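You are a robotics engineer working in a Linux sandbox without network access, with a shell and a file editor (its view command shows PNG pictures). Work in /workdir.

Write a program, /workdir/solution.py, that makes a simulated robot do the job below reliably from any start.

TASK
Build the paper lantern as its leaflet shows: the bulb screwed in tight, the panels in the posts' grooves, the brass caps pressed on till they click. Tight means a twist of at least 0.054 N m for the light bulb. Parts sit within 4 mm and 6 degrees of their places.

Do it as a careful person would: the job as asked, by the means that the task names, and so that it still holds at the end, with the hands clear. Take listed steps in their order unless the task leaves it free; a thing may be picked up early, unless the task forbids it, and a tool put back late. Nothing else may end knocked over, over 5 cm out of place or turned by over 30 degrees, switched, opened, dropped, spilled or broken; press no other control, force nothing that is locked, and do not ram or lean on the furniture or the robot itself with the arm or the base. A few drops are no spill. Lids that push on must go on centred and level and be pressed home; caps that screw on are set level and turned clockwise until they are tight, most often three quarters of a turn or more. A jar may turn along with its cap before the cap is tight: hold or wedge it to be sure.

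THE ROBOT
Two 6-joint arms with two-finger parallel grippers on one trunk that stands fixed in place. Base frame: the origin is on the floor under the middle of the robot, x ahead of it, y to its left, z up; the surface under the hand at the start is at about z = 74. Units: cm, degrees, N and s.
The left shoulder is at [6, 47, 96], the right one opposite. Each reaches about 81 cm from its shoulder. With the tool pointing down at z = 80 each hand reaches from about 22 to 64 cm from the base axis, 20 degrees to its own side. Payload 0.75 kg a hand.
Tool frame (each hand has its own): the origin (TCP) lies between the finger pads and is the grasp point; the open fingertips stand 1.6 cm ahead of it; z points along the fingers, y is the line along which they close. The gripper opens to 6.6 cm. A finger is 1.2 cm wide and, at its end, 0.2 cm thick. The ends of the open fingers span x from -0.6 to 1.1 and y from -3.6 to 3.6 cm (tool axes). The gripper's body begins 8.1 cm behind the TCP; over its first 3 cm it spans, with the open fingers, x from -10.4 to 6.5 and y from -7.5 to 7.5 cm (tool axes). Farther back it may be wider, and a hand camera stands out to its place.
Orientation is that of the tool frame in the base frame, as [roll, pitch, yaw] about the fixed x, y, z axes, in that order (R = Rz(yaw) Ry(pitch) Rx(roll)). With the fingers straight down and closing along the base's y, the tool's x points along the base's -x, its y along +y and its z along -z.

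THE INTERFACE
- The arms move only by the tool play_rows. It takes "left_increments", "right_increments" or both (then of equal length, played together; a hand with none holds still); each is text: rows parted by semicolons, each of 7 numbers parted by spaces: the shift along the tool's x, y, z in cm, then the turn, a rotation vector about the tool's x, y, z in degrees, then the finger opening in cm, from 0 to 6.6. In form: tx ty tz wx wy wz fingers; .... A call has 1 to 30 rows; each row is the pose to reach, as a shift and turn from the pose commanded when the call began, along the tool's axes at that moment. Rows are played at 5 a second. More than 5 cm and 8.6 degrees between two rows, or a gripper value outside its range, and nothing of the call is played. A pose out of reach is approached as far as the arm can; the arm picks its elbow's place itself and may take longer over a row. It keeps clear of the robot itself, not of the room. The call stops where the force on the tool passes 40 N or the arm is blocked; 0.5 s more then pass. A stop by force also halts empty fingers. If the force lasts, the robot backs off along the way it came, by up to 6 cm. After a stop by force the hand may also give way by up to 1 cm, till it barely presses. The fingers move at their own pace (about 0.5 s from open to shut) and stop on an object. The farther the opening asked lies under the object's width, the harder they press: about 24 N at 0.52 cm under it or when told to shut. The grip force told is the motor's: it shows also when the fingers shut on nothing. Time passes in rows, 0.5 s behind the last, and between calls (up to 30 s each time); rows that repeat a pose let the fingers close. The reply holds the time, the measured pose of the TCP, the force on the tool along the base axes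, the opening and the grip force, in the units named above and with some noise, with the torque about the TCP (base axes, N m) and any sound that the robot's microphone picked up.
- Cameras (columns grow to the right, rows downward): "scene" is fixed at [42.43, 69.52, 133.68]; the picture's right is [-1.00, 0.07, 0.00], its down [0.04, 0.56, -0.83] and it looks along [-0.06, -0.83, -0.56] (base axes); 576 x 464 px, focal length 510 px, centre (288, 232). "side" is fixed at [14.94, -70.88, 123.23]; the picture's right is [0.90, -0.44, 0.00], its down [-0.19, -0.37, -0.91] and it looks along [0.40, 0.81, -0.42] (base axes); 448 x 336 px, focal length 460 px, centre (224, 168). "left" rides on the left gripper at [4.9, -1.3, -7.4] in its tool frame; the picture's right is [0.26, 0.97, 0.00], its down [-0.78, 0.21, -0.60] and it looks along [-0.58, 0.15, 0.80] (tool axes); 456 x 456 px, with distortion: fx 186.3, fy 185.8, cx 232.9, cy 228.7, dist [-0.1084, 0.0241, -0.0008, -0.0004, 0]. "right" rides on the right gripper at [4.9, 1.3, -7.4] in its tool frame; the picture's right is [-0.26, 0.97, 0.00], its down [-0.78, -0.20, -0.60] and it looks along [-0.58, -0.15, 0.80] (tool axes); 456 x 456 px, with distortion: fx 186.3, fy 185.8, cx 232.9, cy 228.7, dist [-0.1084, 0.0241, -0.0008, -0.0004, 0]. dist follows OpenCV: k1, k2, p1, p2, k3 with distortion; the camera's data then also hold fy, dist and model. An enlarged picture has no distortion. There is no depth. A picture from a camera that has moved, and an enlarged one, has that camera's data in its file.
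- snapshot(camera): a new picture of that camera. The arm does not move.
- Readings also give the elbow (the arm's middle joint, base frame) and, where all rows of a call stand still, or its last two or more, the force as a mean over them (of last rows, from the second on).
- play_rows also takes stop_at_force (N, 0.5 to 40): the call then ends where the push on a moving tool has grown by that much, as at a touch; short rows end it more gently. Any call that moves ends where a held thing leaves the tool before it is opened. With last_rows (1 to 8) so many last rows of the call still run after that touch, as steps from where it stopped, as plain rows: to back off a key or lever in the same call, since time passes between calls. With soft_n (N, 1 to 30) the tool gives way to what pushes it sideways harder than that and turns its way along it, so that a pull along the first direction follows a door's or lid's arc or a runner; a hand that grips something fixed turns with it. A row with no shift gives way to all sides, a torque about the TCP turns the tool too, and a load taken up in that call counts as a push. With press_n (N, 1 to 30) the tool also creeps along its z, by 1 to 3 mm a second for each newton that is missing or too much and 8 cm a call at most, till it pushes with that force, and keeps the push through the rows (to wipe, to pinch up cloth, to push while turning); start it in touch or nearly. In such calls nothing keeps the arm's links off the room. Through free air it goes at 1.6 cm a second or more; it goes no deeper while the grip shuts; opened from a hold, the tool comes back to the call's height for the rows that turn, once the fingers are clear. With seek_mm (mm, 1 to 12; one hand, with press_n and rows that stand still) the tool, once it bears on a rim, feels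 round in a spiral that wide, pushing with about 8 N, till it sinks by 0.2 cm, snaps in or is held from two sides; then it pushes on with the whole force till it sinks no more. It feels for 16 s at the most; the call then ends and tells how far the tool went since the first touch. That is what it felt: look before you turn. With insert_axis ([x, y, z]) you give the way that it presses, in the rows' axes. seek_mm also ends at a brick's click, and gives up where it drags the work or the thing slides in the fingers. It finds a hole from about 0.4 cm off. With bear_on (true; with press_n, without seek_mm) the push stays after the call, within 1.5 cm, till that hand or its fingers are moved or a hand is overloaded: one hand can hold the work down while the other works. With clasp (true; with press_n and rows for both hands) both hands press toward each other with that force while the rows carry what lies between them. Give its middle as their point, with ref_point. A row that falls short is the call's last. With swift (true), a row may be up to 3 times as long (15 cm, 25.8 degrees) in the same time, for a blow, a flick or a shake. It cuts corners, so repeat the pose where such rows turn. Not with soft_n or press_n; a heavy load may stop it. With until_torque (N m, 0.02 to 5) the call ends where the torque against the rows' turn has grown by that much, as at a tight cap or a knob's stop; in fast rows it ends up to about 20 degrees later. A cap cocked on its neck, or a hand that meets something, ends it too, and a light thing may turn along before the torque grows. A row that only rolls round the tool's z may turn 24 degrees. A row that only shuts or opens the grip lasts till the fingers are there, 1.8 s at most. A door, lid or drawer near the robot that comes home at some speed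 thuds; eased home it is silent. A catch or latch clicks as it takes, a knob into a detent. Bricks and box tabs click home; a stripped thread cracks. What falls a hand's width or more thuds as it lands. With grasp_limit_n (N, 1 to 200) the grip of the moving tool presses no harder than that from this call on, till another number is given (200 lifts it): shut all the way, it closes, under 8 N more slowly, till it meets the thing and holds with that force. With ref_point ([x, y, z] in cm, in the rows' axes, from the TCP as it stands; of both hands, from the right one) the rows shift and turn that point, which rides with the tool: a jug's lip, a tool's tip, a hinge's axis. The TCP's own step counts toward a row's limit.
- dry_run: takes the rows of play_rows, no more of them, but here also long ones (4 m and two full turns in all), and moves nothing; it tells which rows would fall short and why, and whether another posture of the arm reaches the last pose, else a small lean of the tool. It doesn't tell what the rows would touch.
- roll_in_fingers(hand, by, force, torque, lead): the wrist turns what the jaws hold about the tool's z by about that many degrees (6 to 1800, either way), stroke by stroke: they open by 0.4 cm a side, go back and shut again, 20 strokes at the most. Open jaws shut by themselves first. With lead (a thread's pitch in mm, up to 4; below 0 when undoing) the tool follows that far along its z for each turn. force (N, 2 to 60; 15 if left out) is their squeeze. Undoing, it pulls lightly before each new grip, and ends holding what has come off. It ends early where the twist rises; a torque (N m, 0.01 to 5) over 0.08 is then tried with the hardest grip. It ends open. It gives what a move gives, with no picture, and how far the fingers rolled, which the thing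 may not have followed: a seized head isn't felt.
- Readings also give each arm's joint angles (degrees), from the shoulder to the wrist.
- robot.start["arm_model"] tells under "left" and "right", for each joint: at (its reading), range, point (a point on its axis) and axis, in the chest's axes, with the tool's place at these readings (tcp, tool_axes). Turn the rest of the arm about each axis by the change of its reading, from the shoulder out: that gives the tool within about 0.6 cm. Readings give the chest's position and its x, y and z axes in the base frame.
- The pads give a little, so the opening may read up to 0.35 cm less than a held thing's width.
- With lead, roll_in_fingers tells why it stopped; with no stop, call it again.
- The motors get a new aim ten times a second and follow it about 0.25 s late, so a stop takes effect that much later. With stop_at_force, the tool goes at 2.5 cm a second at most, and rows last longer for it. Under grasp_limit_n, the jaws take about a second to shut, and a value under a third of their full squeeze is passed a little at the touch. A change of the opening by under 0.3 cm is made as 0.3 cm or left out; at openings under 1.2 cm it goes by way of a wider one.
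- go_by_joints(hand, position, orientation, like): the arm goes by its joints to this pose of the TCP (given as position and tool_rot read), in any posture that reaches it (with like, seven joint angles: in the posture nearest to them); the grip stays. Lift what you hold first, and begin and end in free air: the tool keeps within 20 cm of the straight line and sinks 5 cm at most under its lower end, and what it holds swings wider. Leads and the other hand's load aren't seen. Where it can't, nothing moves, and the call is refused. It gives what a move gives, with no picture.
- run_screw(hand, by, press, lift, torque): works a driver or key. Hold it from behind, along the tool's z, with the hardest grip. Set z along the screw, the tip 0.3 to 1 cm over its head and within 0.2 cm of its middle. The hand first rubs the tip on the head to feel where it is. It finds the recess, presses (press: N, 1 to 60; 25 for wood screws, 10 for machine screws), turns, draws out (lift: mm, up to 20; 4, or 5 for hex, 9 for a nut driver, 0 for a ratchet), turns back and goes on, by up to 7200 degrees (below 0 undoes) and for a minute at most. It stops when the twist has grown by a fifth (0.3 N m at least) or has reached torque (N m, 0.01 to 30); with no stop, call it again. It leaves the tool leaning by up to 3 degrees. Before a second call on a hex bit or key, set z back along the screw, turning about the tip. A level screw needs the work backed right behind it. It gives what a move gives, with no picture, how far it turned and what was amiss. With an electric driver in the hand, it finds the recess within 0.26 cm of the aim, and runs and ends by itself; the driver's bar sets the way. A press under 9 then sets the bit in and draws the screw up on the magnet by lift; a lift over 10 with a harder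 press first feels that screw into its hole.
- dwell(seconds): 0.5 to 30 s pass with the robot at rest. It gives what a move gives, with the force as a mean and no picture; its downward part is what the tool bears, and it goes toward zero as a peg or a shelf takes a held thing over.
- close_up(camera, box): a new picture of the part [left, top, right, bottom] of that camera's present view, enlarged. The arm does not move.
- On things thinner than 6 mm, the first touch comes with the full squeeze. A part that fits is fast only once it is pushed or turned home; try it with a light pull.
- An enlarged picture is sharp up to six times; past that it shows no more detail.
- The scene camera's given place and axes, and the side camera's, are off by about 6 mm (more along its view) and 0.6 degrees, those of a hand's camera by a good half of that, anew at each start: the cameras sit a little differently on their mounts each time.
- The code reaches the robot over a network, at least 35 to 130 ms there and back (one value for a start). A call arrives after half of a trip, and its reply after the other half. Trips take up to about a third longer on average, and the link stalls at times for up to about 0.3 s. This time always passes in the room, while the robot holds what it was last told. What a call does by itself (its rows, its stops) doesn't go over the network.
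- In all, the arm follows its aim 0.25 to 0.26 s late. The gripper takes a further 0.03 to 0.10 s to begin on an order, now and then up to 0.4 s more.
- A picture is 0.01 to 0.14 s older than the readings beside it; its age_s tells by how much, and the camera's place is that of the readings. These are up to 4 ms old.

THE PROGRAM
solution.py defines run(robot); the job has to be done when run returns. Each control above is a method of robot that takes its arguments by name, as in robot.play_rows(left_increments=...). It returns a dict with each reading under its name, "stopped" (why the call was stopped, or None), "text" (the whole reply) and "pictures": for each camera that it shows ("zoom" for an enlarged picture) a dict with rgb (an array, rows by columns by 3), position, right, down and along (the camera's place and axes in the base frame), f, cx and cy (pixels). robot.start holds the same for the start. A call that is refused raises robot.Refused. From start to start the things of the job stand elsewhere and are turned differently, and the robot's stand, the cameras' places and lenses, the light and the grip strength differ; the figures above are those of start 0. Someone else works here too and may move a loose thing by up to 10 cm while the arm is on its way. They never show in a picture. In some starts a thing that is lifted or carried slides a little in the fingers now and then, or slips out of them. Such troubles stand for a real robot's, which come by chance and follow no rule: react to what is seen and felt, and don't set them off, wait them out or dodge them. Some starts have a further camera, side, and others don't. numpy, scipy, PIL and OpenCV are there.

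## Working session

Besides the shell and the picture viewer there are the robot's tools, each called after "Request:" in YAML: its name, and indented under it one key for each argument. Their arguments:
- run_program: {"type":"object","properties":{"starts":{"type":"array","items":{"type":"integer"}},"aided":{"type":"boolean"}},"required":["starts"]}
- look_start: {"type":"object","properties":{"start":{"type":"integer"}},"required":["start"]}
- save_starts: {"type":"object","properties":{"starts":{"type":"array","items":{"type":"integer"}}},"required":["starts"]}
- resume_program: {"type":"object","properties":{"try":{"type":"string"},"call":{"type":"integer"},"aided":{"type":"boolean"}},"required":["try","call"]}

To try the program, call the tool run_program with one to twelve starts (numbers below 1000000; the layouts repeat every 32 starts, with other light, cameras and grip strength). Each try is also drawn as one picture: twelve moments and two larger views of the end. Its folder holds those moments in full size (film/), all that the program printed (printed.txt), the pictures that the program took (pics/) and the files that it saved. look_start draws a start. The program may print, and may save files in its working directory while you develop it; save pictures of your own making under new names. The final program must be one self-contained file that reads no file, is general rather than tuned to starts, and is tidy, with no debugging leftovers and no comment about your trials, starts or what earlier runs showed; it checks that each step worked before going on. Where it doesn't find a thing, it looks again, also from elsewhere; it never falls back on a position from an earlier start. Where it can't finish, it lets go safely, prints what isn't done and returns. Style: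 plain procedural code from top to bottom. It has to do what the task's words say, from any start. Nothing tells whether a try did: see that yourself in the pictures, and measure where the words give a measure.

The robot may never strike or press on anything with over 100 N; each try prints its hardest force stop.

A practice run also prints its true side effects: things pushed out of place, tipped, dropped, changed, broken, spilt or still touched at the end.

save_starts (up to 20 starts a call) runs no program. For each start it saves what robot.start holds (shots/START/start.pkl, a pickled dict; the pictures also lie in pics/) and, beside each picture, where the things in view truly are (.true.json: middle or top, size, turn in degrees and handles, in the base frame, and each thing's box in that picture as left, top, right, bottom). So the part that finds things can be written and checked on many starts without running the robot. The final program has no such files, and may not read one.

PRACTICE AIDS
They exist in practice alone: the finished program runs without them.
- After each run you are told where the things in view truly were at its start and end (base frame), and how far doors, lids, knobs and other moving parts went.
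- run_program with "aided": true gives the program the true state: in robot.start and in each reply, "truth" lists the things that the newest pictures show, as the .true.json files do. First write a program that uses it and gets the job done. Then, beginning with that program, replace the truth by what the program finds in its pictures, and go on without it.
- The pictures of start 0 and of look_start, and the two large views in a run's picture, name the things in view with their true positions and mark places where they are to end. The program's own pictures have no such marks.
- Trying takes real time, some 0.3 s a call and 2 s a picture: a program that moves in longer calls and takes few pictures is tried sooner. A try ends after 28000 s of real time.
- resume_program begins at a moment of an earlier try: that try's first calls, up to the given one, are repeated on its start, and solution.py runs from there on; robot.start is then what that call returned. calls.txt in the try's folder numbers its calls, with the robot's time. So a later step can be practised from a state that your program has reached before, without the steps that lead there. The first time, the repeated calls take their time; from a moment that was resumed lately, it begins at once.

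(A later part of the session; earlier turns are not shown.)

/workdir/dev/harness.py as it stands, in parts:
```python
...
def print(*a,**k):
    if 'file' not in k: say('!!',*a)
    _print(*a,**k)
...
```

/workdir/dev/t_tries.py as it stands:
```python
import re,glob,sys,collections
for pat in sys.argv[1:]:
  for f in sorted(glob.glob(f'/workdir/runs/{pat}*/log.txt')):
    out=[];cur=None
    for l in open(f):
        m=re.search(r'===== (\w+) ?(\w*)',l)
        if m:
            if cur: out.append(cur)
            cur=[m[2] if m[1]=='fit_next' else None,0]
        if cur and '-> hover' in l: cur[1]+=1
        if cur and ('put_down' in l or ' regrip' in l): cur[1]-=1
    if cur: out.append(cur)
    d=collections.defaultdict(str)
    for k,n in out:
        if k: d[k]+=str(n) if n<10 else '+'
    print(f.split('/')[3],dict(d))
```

Request:
run_program:
  starts: [73,96,97,98,99,100,101,102,103,104,105,106]

```text
start 73: the program ran to its end; ended at 1082 s after 626 calls; force stops 0; side effects: none; picture: runs/036_start73/film.png
truly, at the start (base frame, cm): lantern base middle [56.0, -16.3, 76.4], turned -125.0 degrees; lantern post middle [35.5, 3.3, 82.8], turned -90.0 degrees; lantern post middle [35.5, -1.9, 82.8], turned 90.0 degrees; lantern post middle [35.5, -7.1, 82.8], turned 0.0 degrees; lantern post middle [35.5, -12.3, 82.8], turned -90.0 degrees; paper panel middle [47.3, 0.0, 81.1], turned -90.0 degrees; paper panel middle [51.7, 0.0, 81.1], turned -90.0 degrees; paper panel middle [55.3, 0.0, 81.1], turned -90.0 degrees; paper panel middle [59.7, 0.0, 81.1], turned -90.0 degrees; lantern top frame middle [52.6, -35.4, 76.3], turned -96.0 degrees; light bulb middle [38.5, -26.8, 75.5], turned -121.0 degrees; brass post cap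 middle [41.8, -11.8, 74.8], turned -69.0 degrees; brass post cap middle [42.4, 5.2, 74.8], turned -109.0 degrees; brass post cap middle [34.2, 11.9, 74.8], turned 117.0 degrees; brass post cap middle [42.2, -1.0, 74.8], turned 20.0 degrees; yellow valve middle [36.6, -49.3, 78.2], turned -90.0 degrees
truly, at the end (base frame, cm): lantern base middle [36.0, -27.5, 76.4], turned -107.0 degrees; lantern post middle [29.4, -31.1, 83.6], turned -17.0 degrees; lantern post middle [39.7, -34.2, 83.6], turned 74.0 degrees; lantern post middle [32.4, -20.8, 83.6], turned -106.0 degrees; lantern post middle [42.7, -23.9, 83.6], turned 163.0 degrees; paper panel middle [30.9, -25.9, 83.5], turned 74.0 degrees; paper panel middle [41.2, -29.1, 83.5], turned -107.0 degrees; paper panel middle [34.6, -32.7, 83.5], turned 163.0 degrees; paper panel middle [37.6, -22.3, 83.5], turned 163.0 degrees; lantern top frame middle [36.0, -27.5, 92.6], turned 73.0 degrees; light bulb middle [36.0, -27.5, 80.7], turned 20.0 degrees; brass post cap middle [29.4, -31.1, 92.7], turned -59.0 degrees; brass post cap middle [39.7, -34.2, 92.7], turned -76.0 degrees; brass post cap middle [32.4, -20.8, 92.7], turned 148.0 degrees; brass post cap middle [42.7, -23.9, 92.7], turned -29.0 degrees
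The lantern is built.

start 96: the program ran to its end; ended at 1159 s after 647 calls; force stops 0; side effects: none; picture: runs/036_start96/film.png
truly, at the start (base frame, cm): lantern base middle [49.4, 0.5, 76.4], turned 94.0 degrees; lantern post middle [35.5, 23.3, 82.8], turned -90.0 degrees; lantern post middle [35.5, 18.1, 82.8], turned 90.0 degrees; lantern post middle [35.5, 12.9, 82.8], turned 0.0 degrees; lantern post middle [35.5, 7.7, 82.8], turned -90.0 degrees; paper panel middle [47.3, 20.0, 81.1], turned -90.0 degrees; paper panel middle [51.7, 20.0, 81.1], turned -90.0 degrees; paper panel middle [55.3, 20.0, 81.1], turned -90.0 degrees; paper panel middle [59.7, 20.0, 81.1], turned -90.0 degrees; lantern top frame middle [54.3, -17.5, 76.3], turned -88.0 degrees; light bulb middle [41.3, -21.4, 75.5], turned 72.0 degrees; brass post cap middle [32.6, 1.3, 74.8], turned -7.0 degrees; brass post cap middle [42.9, 22.5, 74.8], turned 21.0 degrees; brass post cap middle [29.8, -8.8, 74.8], turned 36.0 degrees; brass post cap middle [62.2, -6.9, 74.8], turned -163.0 degrees; yellow valve middle [36.6, -29.3, 78.2], turned -90.0 degrees
truly, at the end (base frame, cm): lantern base middle [45.7, 5.7, 76.4], turned 88.0 degrees; lantern post middle [51.2, 11.0, 83.6], turned 178.0 degrees; lantern post middle [50.9, 0.2, 83.6], turned 88.0 degrees; lantern post middle [40.1, 0.5, 83.6], turned -2.0 degrees; lantern post middle [40.4, 11.3, 83.6], turned -92.0 degrees; paper panel middle [45.8, 11.2, 83.5], turned -2.0 degrees; paper panel middle [40.2, 5.9, 83.5], turned -92.0 degrees; paper panel middle [51.0, 5.6, 83.5], turned -92.0 degrees; paper panel middle [45.4, 0.3, 83.5], turned -2.0 degrees; lantern top frame middle [45.6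, 5.7, 92.6], turned -92.0 degrees; light bulb middle [45.7, 5.7, 80.7], turned -91.0 degrees; brass post cap middle [40.5, 11.3, 92.7], turned -120.0 degrees; brass post cap middle [51.2, 11.0, 92.7], turned 98.0 degrees; brass post cap middle [40.1, 0.5, 92.7], turned -149.0 degrees; brass post cap middle [50.9, 0.2, 92.7], turned -104.0 degrees; tube shield middle [36.6, -34.8, 78.3], turned 90.0 degrees
The lantern is built.

start 97: the program ran to its end; ended at 1149 s after 664 calls; force stops 1, the hardest at 40 N; side effects: none; picture: runs/036_start97/film.png
truly, at the start (base frame, cm): lantern base middle [54.1, -18.1, 76.4], turned -177.0 degrees; lantern post middle [35.5, 3.3, 82.8], turned -90.0 degrees; lantern post middle [35.5, -1.9, 82.8], turned 90.0 degrees; lantern post middle [35.5, -7.1, 82.8], turned 0.0 degrees; lantern post middle [35.5, -12.3, 82.8], turned -90.0 degrees; paper panel middle [47.3, 0.0, 81.1], turned -90.0 degrees; paper panel middle [51.7, 0.0, 81.1], turned -90.0 degrees; paper panel middle [55.3, 0.0, 81.1], turned -90.0 degrees; paper panel middle [59.7, 0.0, 81.1], turned -90.0 degrees; lantern top frame middle [55.1, -36.9, 76.3], turned -112.0 degrees; light bulb middle [31.8, -36.8, 75.5], turned 71.0 degrees; brass post cap middle [43.0, -27.9, 74.8], turned -53.0 degrees; brass post cap middle [41.8, 6.1, 74.8], turned 105.0 degrees; brass post cap middle [38.3, -30.0, 74.8], turned -10.0 degrees; brass post cap middle [37.3, -18.5, 74.8], turned -93.0 degrees; yellow valve middle [36.6, -49.3, 78.2], turned -90.0 degrees
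truly, at the end (base frame, cm): lantern base middle [48.7, -16.4, 76.4], turned 178.0 degrees; lantern post middle [43.1, -21.6, 83.6], turned -2.0 degrees; lantern post middle [54.3, -11.2, 83.6], turned 178.0 degrees; lantern post middle [53.9, -22.0, 83.6], turned 89.0 degrees; lantern post middle [43.4, -10.8, 83.6], turned -92.0 degrees; paper panel middle [48.5, -21.8, 83.5], turned 178.0 degrees; paper panel middle [48.8, -11.0, 83.5], turned 178.0 degrees; paper panel middle [54.1, -16.7, 83.5], turned -92.0 degrees; paper panel middle [43.3, -16.2, 83.5], turned -92.0 degrees; lantern top frame middle [48.7, -16.4, 92.6], turned 88.0 degrees; light bulb middle [48.7, -16.4, 80.7], turned -84.0 degrees; brass post cap middle [53.9, -22.0, 92.7], turned -79.0 degrees; brass post cap middle [43.4, -10.8, 92.7], turned -154.0 degrees; brass post cap middle [54.3, -11.2, 92.7], turned -89.0 degrees; brass post cap middle [43.1, -21.6, 92.7], turned 114.0 degrees; carousel column middle [33.5, 43.0, 77.6], turned 90.0 degrees
The lantern is built.

start 98: the program ran to its end; ended at 1246 s after 662 calls; force stops 0; side effects: none; picture: runs/036_start98/film.png
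truly, at the start (base frame, cm): lantern base middle [49.7, 3.8, 76.4], turned 143.0 degrees; lantern post middle [35.5, 23.3, 82.8], turned -90.0 degrees; lantern post middle [35.5, 18.1, 82.8], turned 90.0 degrees; lantern post middle [35.5, 12.9, 82.8], turned 0.0 degrees; lantern post middle [35.5, 7.7, 82.8], turned -90.0 degrees; paper panel middle [47.3, 20.0, 81.1], turned -90.0 degrees; paper panel middle [51.7, 20.0, 81.1], turned -90.0 degrees; paper panel middle [55.3, 20.0, 81.1], turned -90.0 degrees; paper panel middle [59.7, 20.0, 81.1], turned -90.0 degrees; lantern top frame middle [52.0, -16.2, 76.3], turned -97.0 degrees; light bulb middle [39.2, -13.3, 75.5], turned -69.0 degrees; brass post cap middle [31.2, -12.1, 74.8], turned 54.0 degrees; brass post cap middle [40.0, -20.6, 74.8], turned 67.0 degrees; brass post cap middle [62.8, -3.3, 74.8], turned -24.0 degrees; brass post cap middle [30.6, -4.7, 74.8], turned 25.0 degrees; yellow valve middle [36.6, -29.3, 78.2], turned -90.0 degrees
truly, at the end (base frame, cm): lantern base middle [45.5, 6.5, 76.4], turned -180.0 degrees; lantern post middle [50.9, 11.9, 83.6], turned -180.0 degrees; lantern post middle [50.9, 1.1, 83.6], turned 90.0 degrees; lantern post middle [40.0, 11.9, 83.6], turned -90.0 degrees; lantern post middle [40.1, 1.1, 83.6], turned 0.0 degrees; paper panel middle [50.9, 6.5, 83.5], turned -90.0 degrees; paper panel middle [45.4, 11.9, 83.5], turned 0.0 degrees; paper panel middle [40.1, 6.5, 83.5], turned -90.0 degrees; paper panel middle [45.4, 1.1, 83.5], turned 0.0 degrees; lantern top frame middle [45.5, 6.4, 92.6], turned 90.0 degrees; light bulb middle [45.5, 6.5, 80.7], turned -93.0 degrees; brass post cap middle [50.9, 1.1, 92.7], turned -84.0 degrees; brass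 post cap middle [40.1, 1.1, 92.7], turned -174.0 degrees; brass post cap middle [40.0, 11.9, 92.7], turned -137.0 degrees; brass post cap middle [50.9, 11.9, 92.7], turned 117.0 degrees; tube shield middle [36.6, -34.8, 78.3], turned 90.0 degrees
The lantern is built.

start 99: the program ran to its end; ended at 1209 s after 674 calls; force stops 0; side effects: none; picture: runs/036_start99/film.png
truly, at the start (base frame, cm): lantern base middle [53.0, -2.2, 76.4], turned 19.0 degrees; lantern post middle [30.5, 18.3, 82.8], turned -90.0 degrees; lantern post middle [30.5, 13.1, 82.8], turned 90.0 degrees; lantern post middle [30.5, 7.9, 82.8], turned 0.0 degrees; lantern post middle [30.5, 2.7, 82.8], turned -90.0 degrees; paper panel middle [42.3, 15.0, 81.1], turned -90.0 degrees; paper panel middle [46.7, 15.0, 81.1], turned -90.0 degrees; paper panel middle [50.3, 15.0, 81.1], turned -90.0 degrees; paper panel middle [54.7, 15.0, 81.1], turned -90.0 degrees; lantern top frame middle [53.3, -20.4, 76.3], turned -96.0 degrees; light bulb middle [39.3, 2.0, 75.5], turned 54.0 degrees; brass post cap middle [41.7, -17.3, 74.8], turned 153.0 degrees; brass post cap middle [36.2, -12.8, 74.8], turned -29.0 degrees; brass post cap middle [40.9, -9.5, 74.8], turned 121.0 degrees; brass post cap middle [39.1, -27.0, 74.8], turned 0.0 degrees; yellow valve middle [31.6, -34.3, 78.2], turned -90.0 degrees
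truly, at the end (base frame, cm): lantern base middle [40.5, 1.3, 76.4], turned 1.0 degrees; lantern post middle [35.2, -4.2, 83.6], turned 1.0 degrees; lantern post middle [45.9, 6.9, 83.6], turned -179.0 degrees; lantern post middle [46.1, -3.9, 83.6], turned 91.0 degrees; lantern post middle [35.0, 6.6, 83.6], turned -89.0 degrees; paper panel middle [40.4, 6.7, 83.5], turned 1.0 degrees; paper panel middle [35.2, 1.3, 83.5], turned -89.0 degrees; paper panel middle [45.9, 1.5, 83.5], turned -89.0 degrees; paper panel middle [40.6, -4.1, 83.5], turned 1.0 degrees; lantern top frame middle [40.5, 1.3, 92.6], turned -89.0 degrees; light bulb middle [40.5, 1.3, 80.7], turned -98.0 degrees; brass post cap middle [46.1, -3.9, 92.7], turned -73.0 degrees; brass post cap middle [35.0, 6.6, 92.7], turned -86.0 degrees; brass post cap middle [45.9, 6.9, 92.7], turned -96.0 degrees; brass post cap middle [35.2, -4.2, 92.7], turned -155.0 degrees; yellow valve middle [31.6, -34.3, 78.2], turned -90.0 degrees
The lantern is built.

start 100: the program ran to its end; ended at 1667 s after 936 calls; force stops 0; side effects: none; picture: runs/036_start100/film.png
truly, at the start (base frame, cm): lantern base middle [47.7, 3.8, 76.4], turned -102.0 degrees; lantern post middle [35.5, 23.3, 82.8], turned -90.0 degrees; lantern post middle [35.5, 18.1, 82.8], turned 90.0 degrees; lantern post middle [35.5, 12.9, 82.8], turned 0.0 degrees; lantern post middle [35.5, 7.7, 82.8], turned -90.0 degrees; paper panel middle [47.3, 20.0, 81.1], turned -90.0 degrees; paper panel middle [51.7, 20.0, 81.1], turned -90.0 degrees; paper panel middle [55.3, 20.0, 81.1], turned -90.0 degrees; paper panel middle [59.7, 20.0, 81.1], turned -90.0 degrees; lantern top frame middle [48.7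, -15.7, 76.3], turned -4.0 degrees; light bulb middle [60.3, 6.6, 75.5], turned -100.0 degrees; brass post cap middle [42.1, 23.9, 74.8], turned 54.0 degrees; brass post cap middle [32.2, -0.8, 74.8], turned 5.0 degrees; brass post cap middle [30.7, 3.2, 74.8], turned 84.0 degrees; brass post cap middle [34.1, -11.6, 74.8], turned 112.0 degrees; yellow valve middle [36.6, -29.3, 78.2], turned -90.0 degrees
truly, at the end (base frame, cm): lantern base middle [46.2, 4.7, 76.4], turned -91.0 degrees; lantern post middle [51.6, 10.1, 83.6], turned 179.0 degrees; lantern post middle [51.5, -0.7, 83.6], turned 90.0 degrees; lantern post middle [40.7, -0.6, 83.6], turned -1.0 degrees; lantern post middle [40.8, 10.2, 83.6], turned -91.0 degrees; paper panel middle [46.2, 10.2, 83.5], turned -1.0 degrees; paper panel middle [40.8, 4.8, 83.5], turned -91.0 degrees; paper panel middle [51.6, 4.7, 83.5], turned -91.0 degrees; paper panel middle [46.2, -0.7, 83.5], turned 0.0 degrees; lantern top frame middle [46.2, 4.7, 92.6], turned 89.0 degrees; light bulb middle [46.2, 4.7, 80.7], turned -88.0 degrees; brass post cap middle [51.6, 10.1, 92.7], turned -27.0 degrees; brass post cap middle [40.8, 10.3, 92.7], turned -164.0 degrees; brass post cap middle [40.7, -0.6, 92.7], turned -165.0 degrees; brass post cap middle [51.6, -0.8, 92.7], turned -92.0 degrees; tube shield middle [36.6, -34.8, 78.3], turned 90.0 degrees
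Trouble: bulb is no longer in the hand.
Trouble: cap 4 is not where it was.
Trouble: cap 3 is no longer in the hand.
Trouble: cap 3 is no longer in the hand.
The lantern is built.

start 101: the program ran to its end; ended at 1134 s after 636 calls; force stops 0; side effects: none; picture: runs/036_start101/film.png
truly, at the start (base frame, cm): lantern base middle [47.5, 8.6, 76.4], turned 99.0 degrees; lantern post middle [35.5, 28.3, 82.8], turned -90.0 degrees; lantern post middle [35.5, 23.1, 82.8], turned 90.0 degrees; lantern post middle [35.5, 17.9, 82.8], turned 0.0 degrees; lantern post middle [35.5, 12.7, 82.8], turned -90.0 degrees; paper panel middle [47.3, 25.0, 81.1], turned -90.0 degrees; paper panel middle [51.7, 25.0, 81.1], turned -90.0 degrees; paper panel middle [55.3, 25.0, 81.1], turned -90.0 degrees; paper panel middle [59.7, 25.0, 81.1], turned -90.0 degrees; lantern top frame middle [50.4, -13.1, 76.3], turned -177.0 degrees; light bulb middle [61.4, -4.5, 75.5], turned -105.0 degrees; brass post cap middle [67.2, 8.1, 74.8], turned 142.0 degrees; brass post cap middle [33.9, -4.3, 74.8], turned 4.0 degrees; brass post cap middle [29.9, 25.1, 74.8], turned 36.0 degrees; brass post cap middle [43.3, 20.2, 74.8], turned 136.0 degrees; yellow valve middle [36.6, -24.2, 78.2], turned -90.0 degrees
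truly, at the end (base frame, cm): lantern base middle [47.4, 8.5, 76.4], turned 98.0 degrees; lantern post middle [42.9, 2.4, 83.6], turned 8.0 degrees; lantern post middle [53.6, 3.9, 83.6], turned 98.0 degrees; lantern post middle [41.3, 13.1, 83.6], turned -82.0 degrees; lantern post middle [52.0, 14.6, 83.6], turned -172.0 degrees; paper panel middle [48.2, 3.1, 83.5], turned 8.0 degrees; paper panel middle [52.8, 9.4, 83.5], turned -82.0 degrees; paper panel middle [46.6, 13.9, 83.5], turned 8.0 degrees; paper panel middle [42.1, 7.8, 83.5], turned -82.0 degrees; lantern top frame middle [47.5, 8.5, 92.6], turned 8.0 degrees; light bulb middle [47.4, 8.5, 80.7], turned -102.0 degrees; brass post cap middle [42.9, 2.4, 92.7], turned 118.0 degrees; brass post cap middle [53.6, 3.9, 92.7], turned -98.0 degrees; brass post cap middle [52.0, 14.6, 92.7], turned 68.0 degrees; brass post cap middle [41.3, 13.1, 92.7], turned 159.0 degrees; tube shield middle [36.6, -29.7, 78.3], turned 90.0 degrees
The lantern is built.

start 102: the program ran to its end; ended at 1353 s after 774 calls; force stops 0; side effects: none; picture: runs/036_start102/film.png
truly, at the start (base frame, cm): lantern base middle [49.7, 3.4, 76.4], turned 61.0 degrees; lantern post middle [35.5, 23.3, 82.8], turned -90.0 degrees; lantern post middle [35.5, 18.1, 82.8], turned 90.0 degrees; lantern post middle [35.5, 12.9, 82.8], turned 0.0 degrees; lantern post middle [35.5, 7.7, 82.8], turned -90.0 degrees; paper panel middle [47.3, 20.0, 81.1], turned -90.0 degrees; paper panel middle [51.7, 20.0, 81.1], turned -90.0 degrees; paper panel middle [55.3, 20.0, 81.1], turned -90.0 degrees; paper panel middle [59.7, 20.0, 81.1], turned -90.0 degrees; lantern top frame middle [53.3, -14.9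, 76.3], turned -90.0 degrees; light bulb middle [35.6, -14.0, 75.5], turned -178.0 degrees; brass post cap middle [42.9, -20.8, 74.8], turned -126.0 degrees; brass post cap middle [28.7, 7.8, 74.8], turned -66.0 degrees; brass post cap middle [63.8, -7.1, 74.8], turned 177.0 degrees; brass post cap middle [34.2, -6.2, 74.8], turned 75.0 degrees; carousel column middle [33.5, 63.0, 77.6], turned 90.0 degrees
truly, at the end (base frame, cm): lantern base middle [45.8, 6.6, 76.4], turned 89.0 degrees; lantern post middle [51.0, 1.2, 83.6], turned 89.0 degrees; lantern post middle [40.5, 12.1, 83.6], turned -91.0 degrees; lantern post middle [40.3, 1.3, 83.6], turned -1.0 degrees; paper panel middle [40.4, 6.7, 83.5], turned -91.0 degrees; paper panel middle [45.8, 12.0, 83.5], turned -1.0 degrees; paper panel middle [51.2, 6.6, 83.5], turned -91.0 degrees; paper panel middle [45.6, 1.2, 83.5], turned 0.0 degrees; lantern top frame middle [45.7, 6.7, 92.6], turned 89.0 degrees; light bulb middle [45.8, 6.6, 80.7], turned -101.0 degrees; brass post cap middle [50.9, 1.3, 92.7], turned -77.0 degrees; brass post cap middle [51.3, 12.0, 92.7], turned 115.0 degrees; brass post cap middle [40.5, 12.1, 92.7], turned -137.0 degrees; brass post cap middle [40.3, 1.3, 92.7], turned -119.0 degrees; tube shield middle [36.6, -34.7, 78.3], turned 90.0 degrees; yellow valve middle [36.6, -29.2, 78.2], turned -90.0 degrees
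The lantern is built.

start 103: the program ran to its end; ended at 1112 s after 639 calls; force stops 0; side effects: none; picture: runs/036_start103/film.png
truly, at the start (base frame, cm): lantern base middle [53.5, -0.7, 76.4], turned -102.0 degrees; lantern post middle [30.5, 18.3, 82.8], turned -90.0 degrees; lantern post middle [30.5, 13.1, 82.8], turned 90.0 degrees; lantern post middle [30.5, 7.9, 82.8], turned 0.0 degrees; lantern post middle [30.5, 2.7, 82.8], turned -90.0 degrees; paper panel middle [42.3, 15.0, 81.1], turned -90.0 degrees; paper panel middle [46.7, 15.0, 81.1], turned -90.0 degrees; paper panel middle [50.3, 15.0, 81.1], turned -90.0 degrees; paper panel middle [54.7, 15.0, 81.1], turned -90.0 degrees; lantern top frame middle [53.0, -18.8, 76.3], turned 165.0 degrees; light bulb middle [38.1, -6.9, 75.5], turned -29.0 degrees; brass post cap middle [26.0, -10.4, 74.8], turned -139.0 degrees; brass post cap middle [39.4, -21.5, 74.8], turned -105.0 degrees; brass post cap middle [54.7, -31.3, 74.8], turned 137.0 degrees; brass post cap middle [36.8, -27.0, 74.8], turned -16.0 degrees; yellow valve middle [31.6, -34.3, 78.2], turned -90.0 degrees
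truly, at the end (base frame, cm): lantern base middle [40.5, 1.8, 76.4], turned -91.0 degrees; lantern post middle [35.0, -3.4, 83.6], turned -2.0 degrees; lantern post middle [46.0, 7.1, 83.6], turned 178.0 degrees; lantern post middle [45.8, -3.7, 83.6], turned 89.0 degrees; lantern post middle [35.2, 7.4, 83.6], turned -91.0 degrees; paper panel middle [35.1, 1.9, 83.5], turned -91.0 degrees; paper panel middle [40.6, 7.2, 83.5], turned -1.0 degrees; paper panel middle [40.4, -3.6, 83.5], turned -1.0 degrees; paper panel middle [45.9, 1.6, 83.5], turned -91.0 degrees; lantern top frame middle [40.5, 1.9, 92.6], turned -92.0 degrees; light bulb middle [40.5, 1.8, 80.7], turned -82.0 degrees; brass post cap middle [35.0, -3.4, 92.7], turned 161.0 degrees; brass post cap middle [45.8, -3.7, 92.7], turned -64.0 degrees; brass post cap middle [46.0, 7.1, 92.7], turned -90.0 degrees; brass post cap middle [35.2, 7.4, 92.7], turned -81.0 degrees; yellow valve middle [31.6, -34.3, 78.2], turned -90.0 degrees
Trouble: cap 3 is not where it was.
The lantern is built.

start 104: the program ran to its end; ended at 1101 s after 618 calls; force stops 0; side effects: none; picture: runs/036_start104/film.png
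truly, at the start (base frame, cm): lantern base middle [53.7, -17.5, 76.4], turned -133.0 degrees; lantern post middle [35.5, 3.3, 82.8], turned -90.0 degrees; lantern post middle [35.5, -1.9, 82.8], turned 90.0 degrees; lantern post middle [35.5, -7.1, 82.8], turned 0.0 degrees; lantern post middle [35.5, -12.3, 82.8], turned -90.0 degrees; paper panel middle [47.3, 0.0, 81.1], turned -90.0 degrees; paper panel middle [51.7, 0.0, 81.1], turned -90.0 degrees; paper panel middle [55.3, 0.0, 81.1], turned -90.0 degrees; paper panel middle [59.7, 0.0, 81.1], turned -90.0 degrees; lantern top frame middle [57.8, -38.6, 76.3], turned -89.0 degrees; light bulb middle [42.1, -38.6, 75.5], turned -156.0 degrees; brass post cap middle [41.7, -0.4, 74.8], turned -117.0 degrees; brass post cap middle [30.1, 7.8, 74.8], turned -2.0 degrees; brass post cap middle [39.6, -19.5, 74.8], turned -23.0 degrees; brass post cap middle [38.3, -31.6, 74.8], turned -142.0 degrees; yellow valve middle [36.6, -49.3, 78.2], turned -90.0 degrees
truly, at the end (base frame, cm): lantern base middle [44.8, -22.9, 76.4], turned -136.0 degrees; lantern post middle [44.6, -30.6, 83.6], turned 44.0 degrees; lantern post middle [37.1, -22.8, 83.6], turned -46.0 degrees; lantern post middle [52.4, -23.0, 83.6], turned 135.0 degrees; lantern post middle [44.9, -15.3, 83.6], turned -136.0 degrees; paper panel middle [41.0, -19.0, 83.5], turned -136.0 degrees; paper panel middle [48.6, -19.1, 83.5], turned 134.0 degrees; paper panel middle [40.9, -26.6, 83.5], turned -46.0 degrees; paper panel middle [48.5, -26.8, 83.5], turned -136.0 degrees; lantern top frame middle [44.7, -23.0, 92.6], turned -136.0 degrees; light bulb middle [44.8, -22.9, 80.7], turned -70.0 degrees; brass post cap middle [37.1, -22.8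, 92.7], turned 166.0 degrees; brass post cap middle [44.9, -15.3, 92.7], turned 101.0 degrees; brass post cap middle [44.6, -30.6, 92.7], turned -4.0 degrees; brass post cap middle [52.4, -23.0, 92.7], turned -63.0 degrees
Trouble: cap 2 is not seen in the hand.
Trouble: cap 2 is not where it was.
The lantern is built.

start 105: the program ran to its end; ended at 1183 s after 650 calls; force stops 0; side effects: none; picture: runs/036_start105/film.png
truly, at the start (base frame, cm): lantern base middle [56.0, -16.3, 76.4], turned -125.0 degrees; lantern post middle [35.5, 3.3, 82.8], turned -90.0 degrees; lantern post middle [35.5, -1.9, 82.8], turned 90.0 degrees; lantern post middle [35.5, -7.1, 82.8], turned 0.0 degrees; lantern post middle [35.5, -12.3, 82.8], turned -90.0 degrees; paper panel middle [47.3, 0.0, 81.1], turned -90.0 degrees; paper panel middle [51.7, 0.0, 81.1], turned -90.0 degrees; paper panel middle [55.3, 0.0, 81.1], turned -90.0 degrees; paper panel middle [59.7, 0.0, 81.1], turned -90.0 degrees; lantern top frame middle [52.6, -35.4, 76.3], turned -96.0 degrees; light bulb middle [38.5, -26.8, 75.5], turned -121.0 degrees; brass post cap middle [41.8, -11.8, 74.8], turned -69.0 degrees; brass post cap middle [42.4, 5.2, 74.8], turned -109.0 degrees; brass post cap middle [34.2, 11.9, 74.8], turned 117.0 degrees; brass post cap middle [42.2, -1.0, 74.8], turned 20.0 degrees; white valve middle [42.2, -49.3, 78.2], turned -90.0 degrees
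truly, at the end (base frame, cm): lantern base middle [36.4, -27.2, 76.4], turned -106.0 degrees; lantern post middle [29.7, -30.9, 83.6], turned -16.0 degrees; lantern post middle [40.1, -33.9, 83.6], turned 74.0 degrees; lantern post middle [32.8, -20.5, 83.6], turned -106.0 degrees; lantern post middle [43.2, -23.5, 83.6], turned 164.0 degrees; paper panel middle [34.9, -32.4, 83.5], turned -16.0 degrees; paper panel middle [41.6, -28.7, 83.5], turned -106.0 degrees; paper panel middle [31.2, -25.7, 83.5], turned -106.0 degrees; paper panel middle [37.9, -22.0, 83.5], turned 164.0 degrees; lantern top frame middle [36.5, -27.2, 92.6], turned 74.0 degrees; light bulb middle [36.4, -27.2, 80.7], turned 8.0 degrees; brass post cap middle [29.7, -30.9, 92.7], turned 179.0 degrees; brass post cap middle [40.1, -33.9, 92.7], turned -61.0 degrees; brass post cap middle [32.8, -20.5, 92.7], turned 158.0 degrees; brass post cap middle [43.2, -23.5, 92.7], turned -59.0 degrees
The lantern is built.

start 106: the program ran to its end; ended at 1141 s after 657 calls; force stops 0; side effects: none; picture: runs/036_start106/film.png
truly, at the start (base frame, cm): lantern base middle [47.3, 0.6, 76.4], turned -175.0 degrees; lantern post middle [30.5, 18.3, 82.8], turned -90.0 degrees; lantern post middle [30.5, 13.1, 82.8], turned 90.0 degrees; lantern post middle [30.5, 7.9, 82.8], turned 0.0 degrees; lantern post middle [30.5, 2.7, 82.8], turned -90.0 degrees; paper panel middle [42.3, 15.0, 81.1], turned -90.0 degrees; paper panel middle [46.7, 15.0, 81.1], turned -90.0 degrees; paper panel middle [50.3, 15.0, 81.1], turned -90.0 degrees; paper panel middle [54.7, 15.0, 81.1], turned -90.0 degrees; lantern top frame middle [47.6, -21.9, 76.3], turned -19.0 degrees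; light bulb middle [31.4, -8.0, 75.5], turned -84.0 degrees; brass post cap middle [30.0, 26.5, 74.8], turned -31.0 degrees; brass post cap middle [35.3, 5.5, 74.8], turned -87.0 degrees; brass post cap middle [37.6, -10.4, 74.8], turned 99.0 degrees; brass post cap middle [53.8, -10.2, 74.8], turned -179.0 degrees; yellow valve middle [31.6, -34.3, 78.2], turned -90.0 degrees
truly, at the end (base frame, cm): lantern base middle [32.6, -9.7, 76.4], turned -152.0 degrees; lantern post middle [25.2, -7.5, 83.6], turned -62.0 degrees; lantern post middle [30.3, -17.1, 83.6], turned 28.0 degrees; lantern post middle [39.9, -11.9, 83.6], turned 118.0 degrees; lantern post middle [34.7, -2.3, 83.6], turned -152.0 degrees; paper panel middle [35.2, -14.4, 83.5], turned -152.0 degrees; paper panel middle [30.0, -4.9, 83.5], turned -152.0 degrees; paper panel middle [37.3, -7.1, 83.5], turned -62.0 degrees; paper panel middle [27.8, -12.3, 83.5], turned -62.0 degrees; lantern top frame middle [32.5, -9.7, 92.6], turned -62.0 degrees; light bulb middle [32.6, -9.7, 80.7], turned -55.0 degrees; brass post cap middle [25.2, -7.5, 92.7], turned 133.0 degrees; brass post cap middle [34.7, -2.3, 92.7], turned 73.0 degrees; brass post cap middle [30.3, -17.1, 92.7], turned 125.0 degrees; brass post cap middle [39.9, -11.9, 92.7], turned -62.0 degrees; yellow valve middle [31.6, -34.3, 78.2], turned -90.0 degrees
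Trouble: bulb is not where it was.
The lantern is built.
```

```bash
cd /workdir && rm -rf /tmp/src_036 && cp -r src /tmp/src_036; python3 dev/t_tries.py 036 | cut -c1-160; grep -H "   reply\|REFUSED" runs/036_start*/log.txt | grep -v "heard: snap$" | cut -c6-220 | head -30
```

```text
036_start100 {'bulb': '1', 'post': '1116', 'panel': '1524', 'frame': '1', 'cap': '1111'}
036_start101 {'bulb': '1', 'post': '1111', 'panel': '1111', 'frame': '1', 'cap': '1111'}
036_start102 {'bulb': '1', 'post': '1111', 'panel': '1111', 'frame': '1', 'cap': '1112'}
036_start103 {'bulb': '1', 'post': '1112', 'panel': '1111', 'frame': '1', 'cap': '1111'}
036_start104 {'bulb': '1', 'post': '1111', 'panel': '1111', 'frame': '1', 'cap': '1411'}
036_start105 {'bulb': '1', 'post': '1313', 'panel': '1111', 'frame': '1', 'cap': '1111'}
036_start106 {'bulb': '1', 'post': '1121', 'panel': '1111', 'frame': '1', 'cap': '2111'}
036_start73 {'bulb': '1', 'post': '1111', 'panel': '1111', 'frame': '1', 'cap': '1111'}
036_start96 {'bulb': '1', 'post': '1111', 'panel': '1111', 'frame': '1', 'cap': '1111'}
036_start97 {'bulb': '1', 'post': '1113', 'panel': '1111', 'frame': '1', 'cap': '1111'}
036_start98 {'bulb': '1', 'post': '1111', 'panel': '1111', 'frame': '1', 'cap': '1111'}
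036_start99 {'bulb': '1', 'post': '1211', 'panel': '1111', 'frame': '1', 'cap': '1111'}
036_start100/log.txt:[135 295s]    reply play_rows stopped in row 12 (right hand): the held thing left the tool; the commanded pose is now the measured one
036_start100/log.txt:[643 1172s]    reply play_rows left hand out of reach, approached as far as the arm can: row 4 (row 4: the arm is stretched; short by 1.0 cm and 2.0 degrees)
036_start100/log.txt:[806 1454s]    reply play_rows stopped in row 6 (right hand): the held thing left the tool; the commanded pose is now the measured one
036_start100/log.txt:[820 1475s]    reply play_rows stopped in row 7 (right hand): the held thing left the tool; the commanded pose is now the measured one
036_start100/log.txt:[927 1656s]    reply play_rows stopped in row 5 (left hand): the held thing left the tool; the commanded pose is now the measured one
036_start101/log.txt:[494 916s]    reply play_rows stopped in row 4 (left hand): the held thing left the tool; the commanded pose is now the measured one
036_start101/log.txt:[592 1064s]    reply play_rows stopped in row 5 (left hand): the held thing left the tool; the commanded pose is now the measured one
036_start102/log.txt:[488 926s]    reply play_rows stopped in row 5 (left hand): the held thing left the tool; the commanded pose is now the measured one
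036_start102/log.txt:[552 1026s]    reply play_rows stopped in row 5 (left hand): the held thing left the tool; the commanded pose is now the measured one
036_start104/log.txt:[433 801s]    reply play_rows stopped in row 4 (right hand): the held thing left the tool; the commanded pose is now the measured one
036_start104/log.txt:[609 1090s]    reply play_rows stopped in row 5 (right hand): the held thing left the tool; the commanded pose is now the measured one
036_start105/log.txt:[547 1020s]    reply play_rows stopped in row 3 (right hand): the held thing left the tool; the commanded pose is now the measured one
036_start105/log.txt:[596 1097s]    reply play_rows stopped in row 4 (right hand): the held thing left the tool; the commanded pose is now the measured one
036_start106/log.txt:[484 864s]    reply play_rows heard: snap | stopped in row 1 (right hand): the held thing left the tool; the commanded pose is now the measured one
036_start106/log.txt:[486 866s]    reply play_rows stopped in row 1 (right hand): the held thing left the tool; the commanded pose is now the measured one
036_start73/log.txt:[449 804s]    reply play_rows stopped in row 1 (right hand): the held thing left the tool; the commanded pose is now the measured one
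036_start73/log.txt:[450 805s]    reply go_by_joints stopped (right hand): the held thing left the tool; the commanded pose is now the measured one
036_start97/log.txt:[531 929s]    reply play_rows heard: snap | stopped in row 1 (right hand): the force on the tool passed its limit at 40 N (the readings are from after the stop); the commanded pose is now the mea
036_start97/log.txt:[654 1135s]    reply play_rows stopped in row 4 (right hand): the held thing left the tool; the commanded pose is now the measured one
036_start98/log.txt:[653 1235s]    reply play_rows stopped in row 4 (left hand): the held thing left the tool; the commanded pose is now the measured one
036_start99/log.txt:[604 1088s]    reply play_rows stopped in row 5 (right hand): the held thing left the tool; the commanded pose is now the measured one
036_start99/log.txt:[664 1196s]    reply play_rows stopped in row 7 (left hand): the held thing left the tool; the commanded pose is now the measured one
```

```bash
cd /workdir && python3 - <<'E'
import glob,re
for f in sorted(glob.glob('runs/036_start*/log.txt')):
    L=open(f).read().splitlines()
    idx=[i for i,l in enumerate(L) if '] turn_bulb' in l]
    last=[l for l in L[idx[-1]:] if 'roll_wrist' in l]
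    tq=[float(re.search(r'tq (-?[\d.]+)',l).group(1)) for l in last][:-1]
    gaps=[re.search(r'gap mm (-?[\d.]+)',l).group(1) for l in L if 'cap_gap' in l]
    print(f[9:17],'strokes',len(idx),'last tq',tq[-4:],'snaps',sum(l.count('snap') for l in L if 'heard' in l),'pops',sum(l.count('pop') for l in L if 'heard' in l),'gaps',gaps)
E
```

```text
start100 strokes 7 last tq [0.27, 0.39] snaps 4 pops 0 gaps ['-0.01', '0.46', '0.22', '0.24']
start101 strokes 7 last tq [0.22, 0.25] snaps 4 pops 0 gaps ['0.03', '0.20', '0.25', '0.18']
start102 strokes 7 last tq [0.25, 0.25] snaps 4 pops 0 gaps ['0.59', '-0.02', '0.01', '0.09', '-0.06', '0.40', '1.30', '0.65', '0.04', '0.01', '1.78', '0.11', '0.21']
start103 strokes 11 last tq [0.18, 0.3] snaps 4 pops 0 gaps ['0.34', '0.27', '0.30', '0.26']
start104 strokes 7 last tq [0.15, 0.19] snaps 4 pops 0 gaps ['0.40', '0.13', '0.20', '0.49']
start105 strokes 7 last tq [0.17, 0.32] snaps 4 pops 0 gaps ['0.06', '0.09', '0.61', '-0.09']
start106 strokes 7 last tq [0.0, 0.09, 0.19, 0.19] snaps 4 pops 0 gaps ['-0.13', '0.10', '0.07', '0.17']
start73/ strokes 7 last tq [0.16, 0.23] snaps 4 pops 0 gaps ['1.49', '0.02', '0.43', '0.49', '0.01']
start96/ strokes 7 last tq [0.14, 0.23] snaps 4 pops 0 gaps ['0.33', '0.34', '0.38', '-0.09']
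start97/ strokes 7 last tq [0.02, 0.12, 0.22] snaps 4 pops 0 gaps ['0.30', '0.35', '0.45', '0.27']
start98/ strokes 12 last tq [0.21, 0.31] snaps 4 pops 0 gaps ['0.19', '0.72', '-0.01', '-0.23']
start99/ strokes 10 last tq [-0.04, 0.1, 0.23, 0.29] snaps 4 pops 0 gaps ['0.03', '-0.09', '0.01', '0.59']
```

```bash
cd /workdir && ./lg 036_start100 | awk '/pick_up .* panel/{k++} k==2{print; n++} n>75{exit}' | cut -c1-175
```

```text
[427 735s] pick_up left panel 1 lean -20 az -84 at [ 0.28  0.   13.  ] [47.16 20.44 74.46] yaw 90.4 tilt 1.9
[436 748s]   -> line_up None sd 0.162 mm [473.  208.6 790.3] deg [-0.6 -3.5 90.3]
[436 748s]   -> pick_up width 0.39
[440 760s]   -> line_up base sd 0.054 mm [ 61.7 -21.2 198.4] deg [ -3.6   5.1 101.3]
[444 765s]   -> hover mm [-1.   3.1  3.2] deg [ 0.6  0.3 -0.1]
[445 766s]   -> ease_in mm [-0.6  2.3  2.5] deg [ 0.6  0.3 -0.5] F [0. 0. 0.] read [ 10.  -10.2   3.3]
[446 772s]   -> ease_in mm [-1.8  2.2  1.7] deg [ 0.4  0.2 -0.2] F [0. 0. 0.] read [  9.3 -10.2   3.4]
[447 775s]   -> ease_in mm [-0.2  0.7  2.4] deg [ 0.2 -0.1  0.4] F [0. 0. 0.] read [ 5.  -4.4 -0.5]
[448 782s]   -> ease_in mm [-2.9  2.1  2. ] deg [ 0.1  0.2 -0.1] F [0. 0. 0.] read [ 10.2 -10.    3.1]
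[450 782s]   -> line_up base sd 0.045 mm [ 52.6  -2.4 152.2] deg [ 0.1  0.1 90.1]
[450 782s]   -> in_grooves False [[[10.26, 0.03], [0.46, 0.06]], [[0.21, 0.82], [-0.04, 10.61]]]
[451 787s]   -> ease_in mm [-2.1  1.8  2.2] deg [ 0.1  0.2 -0.1] F [0. 0. 0.] read [  9.9 -10.1   3.6]
[453 787s]   -> line_up base sd 0.043 mm [ 52.9  -2.5 142.7] deg [-0.2  0.3 89.7]
[453 787s]   -> in_grooves False [[[10.23, -0.2], [0.44, 0.04]], [[0.14, 0.83], [-0.06, 10.63]]]
[454 790s]   -> ease_in mm [-1.4  1.4 -0.3] deg [ 0.2 -0.2 -0.1] F [0. 0. 0.] read [-8.8  7.6 -6.2]
[456 792s]   -> line_up base sd 0.080 mm [ 60.    2.6 199.2] deg [ 0.3  0.8 79.2]
[459 795s]   -> hover mm [-0.9 -1.   1.1] deg [-0.1  0.   0.3]
[460 797s]   -> ease_in mm [-1.2 -0.4  2.7] deg [-0.1  0.   0.2] F [0. 0. 0.] read [ 9.  -8.8  2.6]
[462 804s]   -> ease_in mm [-0.7  1.7  1.8] deg [ 0.1 -0.2 -0. ] F [0. 0. 0.] read [10.6 -9.3  3.5]
[463 808s]   -> ease_in mm [-0.7  1.6  0.9] deg [-0.2  0.1 -0.1] F [0. 0. 0.] read [-9.1  8.3 -4.2]
[464 814s]   -> ease_in mm [-2.9  2.2  2.5] deg [0.1 0.1 0. ] F [0. 0. 0.] read [ 9.7 -9.9  3.2]
[466 814s]   -> line_up base sd 0.044 mm [ 53.2  -2.7 152.9] deg [-0.2 -0.1 90.2]
[466 814s]   -> in_grooves False [[[10.23, -0.27], [0.44, 0.04]], [[0.13, 0.83], [-0.17, 10.62]]]
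[467 821s]   -> ease_in mm [-2.6  0.7  1.7] deg [0.1 0.  0.3] F [0. 0. 0.] read [ 10.7 -10.4   3. ]
[469 821s]   -> line_up base sd 0.042 mm [ 53.9  -3.  142. ] deg [-0.   0.1 90.1]
[469 821s]   -> in_grooves False [[[10.22, -0.33], [0.43, 0.02]], [[0.05, 0.8], [-0.29, 10.6]]]
[470 824s]   -> ease_in mm [-1.   2.5  1.3] deg [ 0.3 -0.2  0.1] F [0. 0. 0.] read [-10.    9.8  -6. ]
[474 826s]   -> line_up base sd 0.057 mm [ 61.6  -8.9 198.6] deg [  0.1   0.5 100.9]
[476 830s]   -> hover mm [-0.6  1.   1.4] deg [ 0.2 -0.2  0.4]
[477 832s]   -> ease_in mm [-1.2  2.4  1.9] deg [ 0.3 -0.2  0.3] F [0. 0. 0.] read [ 11.6 -10.4   3.7]
[478 837s]   -> ease_in mm [-2.1  2.   1.8] deg [-0.1  0.1  0.2] F [0. 0. 0.] read [  9.3 -11.1   4.7]
[479 840s]   -> ease_in mm [-1.5  1.8  2.4] deg [ 0.2 -0.   0.4] F [0. 0. 0.] read [ 5.4 -5.8  0.6]
[480 847s]   -> ease_in mm [-2.8  2.4  1.6] deg [0.  0.2 0.2] F [0. 0. 0.] read [ 8.7 -8.5  1.3]
[482 847s]   -> line_up base sd 0.042 mm [ 53.   -3.1 151.8] deg [-0.3  0.  90.5]
[482 847s]   -> in_grooves False [[[10.23, -0.17], [0.43, 0.03]], [[0.17, 0.83], [-0.2, 10.62]]]
[483 853s]   -> ease_in mm [-3.1  3.3  2.6] deg [0.1 0.2 0.4] F [0. 0. 0.] read [ 10.3 -10.1   2.3]
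[485 853s]   -> line_up base sd 0.041 mm [ 51.1  -3.4 143.2] deg [-0.2  0.4 90.3]
[485 853s]   -> in_grooves False [[[10.22, -0.27], [0.42, 0.05]], [[0.33, 0.88], [-0.03, 10.67]]]
[486 856s]   -> ease_in mm [-1.8  0.3  1.4] deg [ 0.1 -0.2  0.5] F [0. 0. 0.] read [-9.4  9.1 -5.4]
[490 858s]   -> line_up base sd 0.057 mm [ 63.9  -6.2 192.1] deg [  0.1  -0.8 101.1]
[494 864s]   -> hover mm [ 0.2 -0.2 -0.3] deg [-0.2  0.3  0. ]
[495 865s]   -> ease_in mm [-0.1  2.2  0.3] deg [-0.   0.2 -0.2] F [0. 0. 0.] read [ 10.8 -11.9   4.2]
[496 871s]   -> ease_in mm [-0.9  2.8  2.2] deg [0.1 0.1 0.1] F [0. 0. 0.] read [  9.6 -11.4   4. ]
[497 875s]   -> ease_in mm [-1.3  0.9  2.3] deg [0.1 0.1 0.2] F [0. 0. 0.] read [ 5.  -5.5 -0.2]
[499 882s]   -> ease_in mm [-2.3  2.   2. ] deg [0.1 0.1 0.1] F [0. 0. 0.] read [ 4.4 -5.8  0.2]
[501 882s]   -> line_up base sd 0.042 mm [ 53.2  -2.8 151.8] deg [-0.1  0.1 90.4]
[501 882s]   -> in_grooves False [[[10.23, -0.32], [0.44, 0.02]], [[0.08, 0.78], [-0.31, 10.57]]]
[502 889s]   -> ease_in mm [-2.7  1.3  1.9] deg [0.1 0.1 0.2] F [0. 0. 0.] read [  9.5 -10.4   2.9]
[504 889s]   -> line_up base sd 0.039 mm [ 53.4  -2.7 142.6] deg [-0.1  0.2 90.1]
[504 889s]   -> in_grooves False [[[10.22, -0.29], [0.43, 0.02]], [[0.05, 0.77], [-0.23, 10.57]]]
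[505 892s]   -> ease_in mm [-2.3  1.8  2.2] deg [0.1 0.  0.4] F [0. 0. 0.] read [-9.   9.7 -6.7]
[508 894s]    see 508 side post 1 q0.39 n97 s0 REJECTED [ 0. -0. -0.] [ 0.  -0.  -0.2]
[509 894s]   -> line_up base sd 0.055 mm [ 60.9   4.4 196.8] deg [ 0.7  0.5 79.4]
[512 899s]   -> hover mm [-1.   0.9  1.1] deg [0.2 0.  0.1]
[513 900s]   -> ease_in mm [0.5 0.6 1.5] deg [ 0.2  0.  -0.1] F [0. 0. 0.] read [10.3 -8.6  3.3]
[514 906s]   -> ease_in mm [-1.9  2.2  0.9] deg [-0.   0.1 -0.2] F [0. 0. 0.] read [ 5.2 -4.3 -1.3]
[515 910s]   -> ease_in mm [-0.7  2.1  2. ] deg [ 0.   0.  -0.1] F [0. 0. 0.] read [-7.   7.  -2.7]
[516 916s]   -> ease_in mm [-1.4  1.2  1.8] deg [-0.2  0.1  0.1] F [0. 0. 0.] read [ 9.7 -9.4  3.4]
[518 916s]   -> line_up base sd 0.042 mm [ 54.2  -1.5 152. ] deg [-0.4 -0.3 90.1]
[518 916s]   -> in_grooves True [[[10.23, -0.36], [0.43, -0.01]], [[0.05, 0.65], [-0.27, 10.44]]]
[519 918s]   -> ease_in mm [-2.9  2.   3.2] deg [ 0.1  0.4 -0.1] F [-0. -0. -0.] read [ 8.3 -8.6  1.2]
[520 920s]   -> ease_in mm [-1.8  0.5  2.6] deg [0.  0.2 0.1] F [-0. -0. -0.] read [ 1.4 -2.1  3.4]
[521 922s]   -> ease_in mm [-0.7  1.3  0.9] deg [ 0.2  0.2 -0.1] F [-0. -0. -1.] read [ 1.3 -1.5  4.1]
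[521 922s] let_go left panel 1 [45.99 10.37 76.88] yaw 179.4 tilt 0.3 lean -17 az -1
[524 925s]   -> is_seated panel 1 3 True mm [ 0.6 -0.1 -0.8] deg [ -0.    0.7 180. ]
[524 925s] CHECKPOINT fit_next 7
[524 925s] ===== fit_next panel
```

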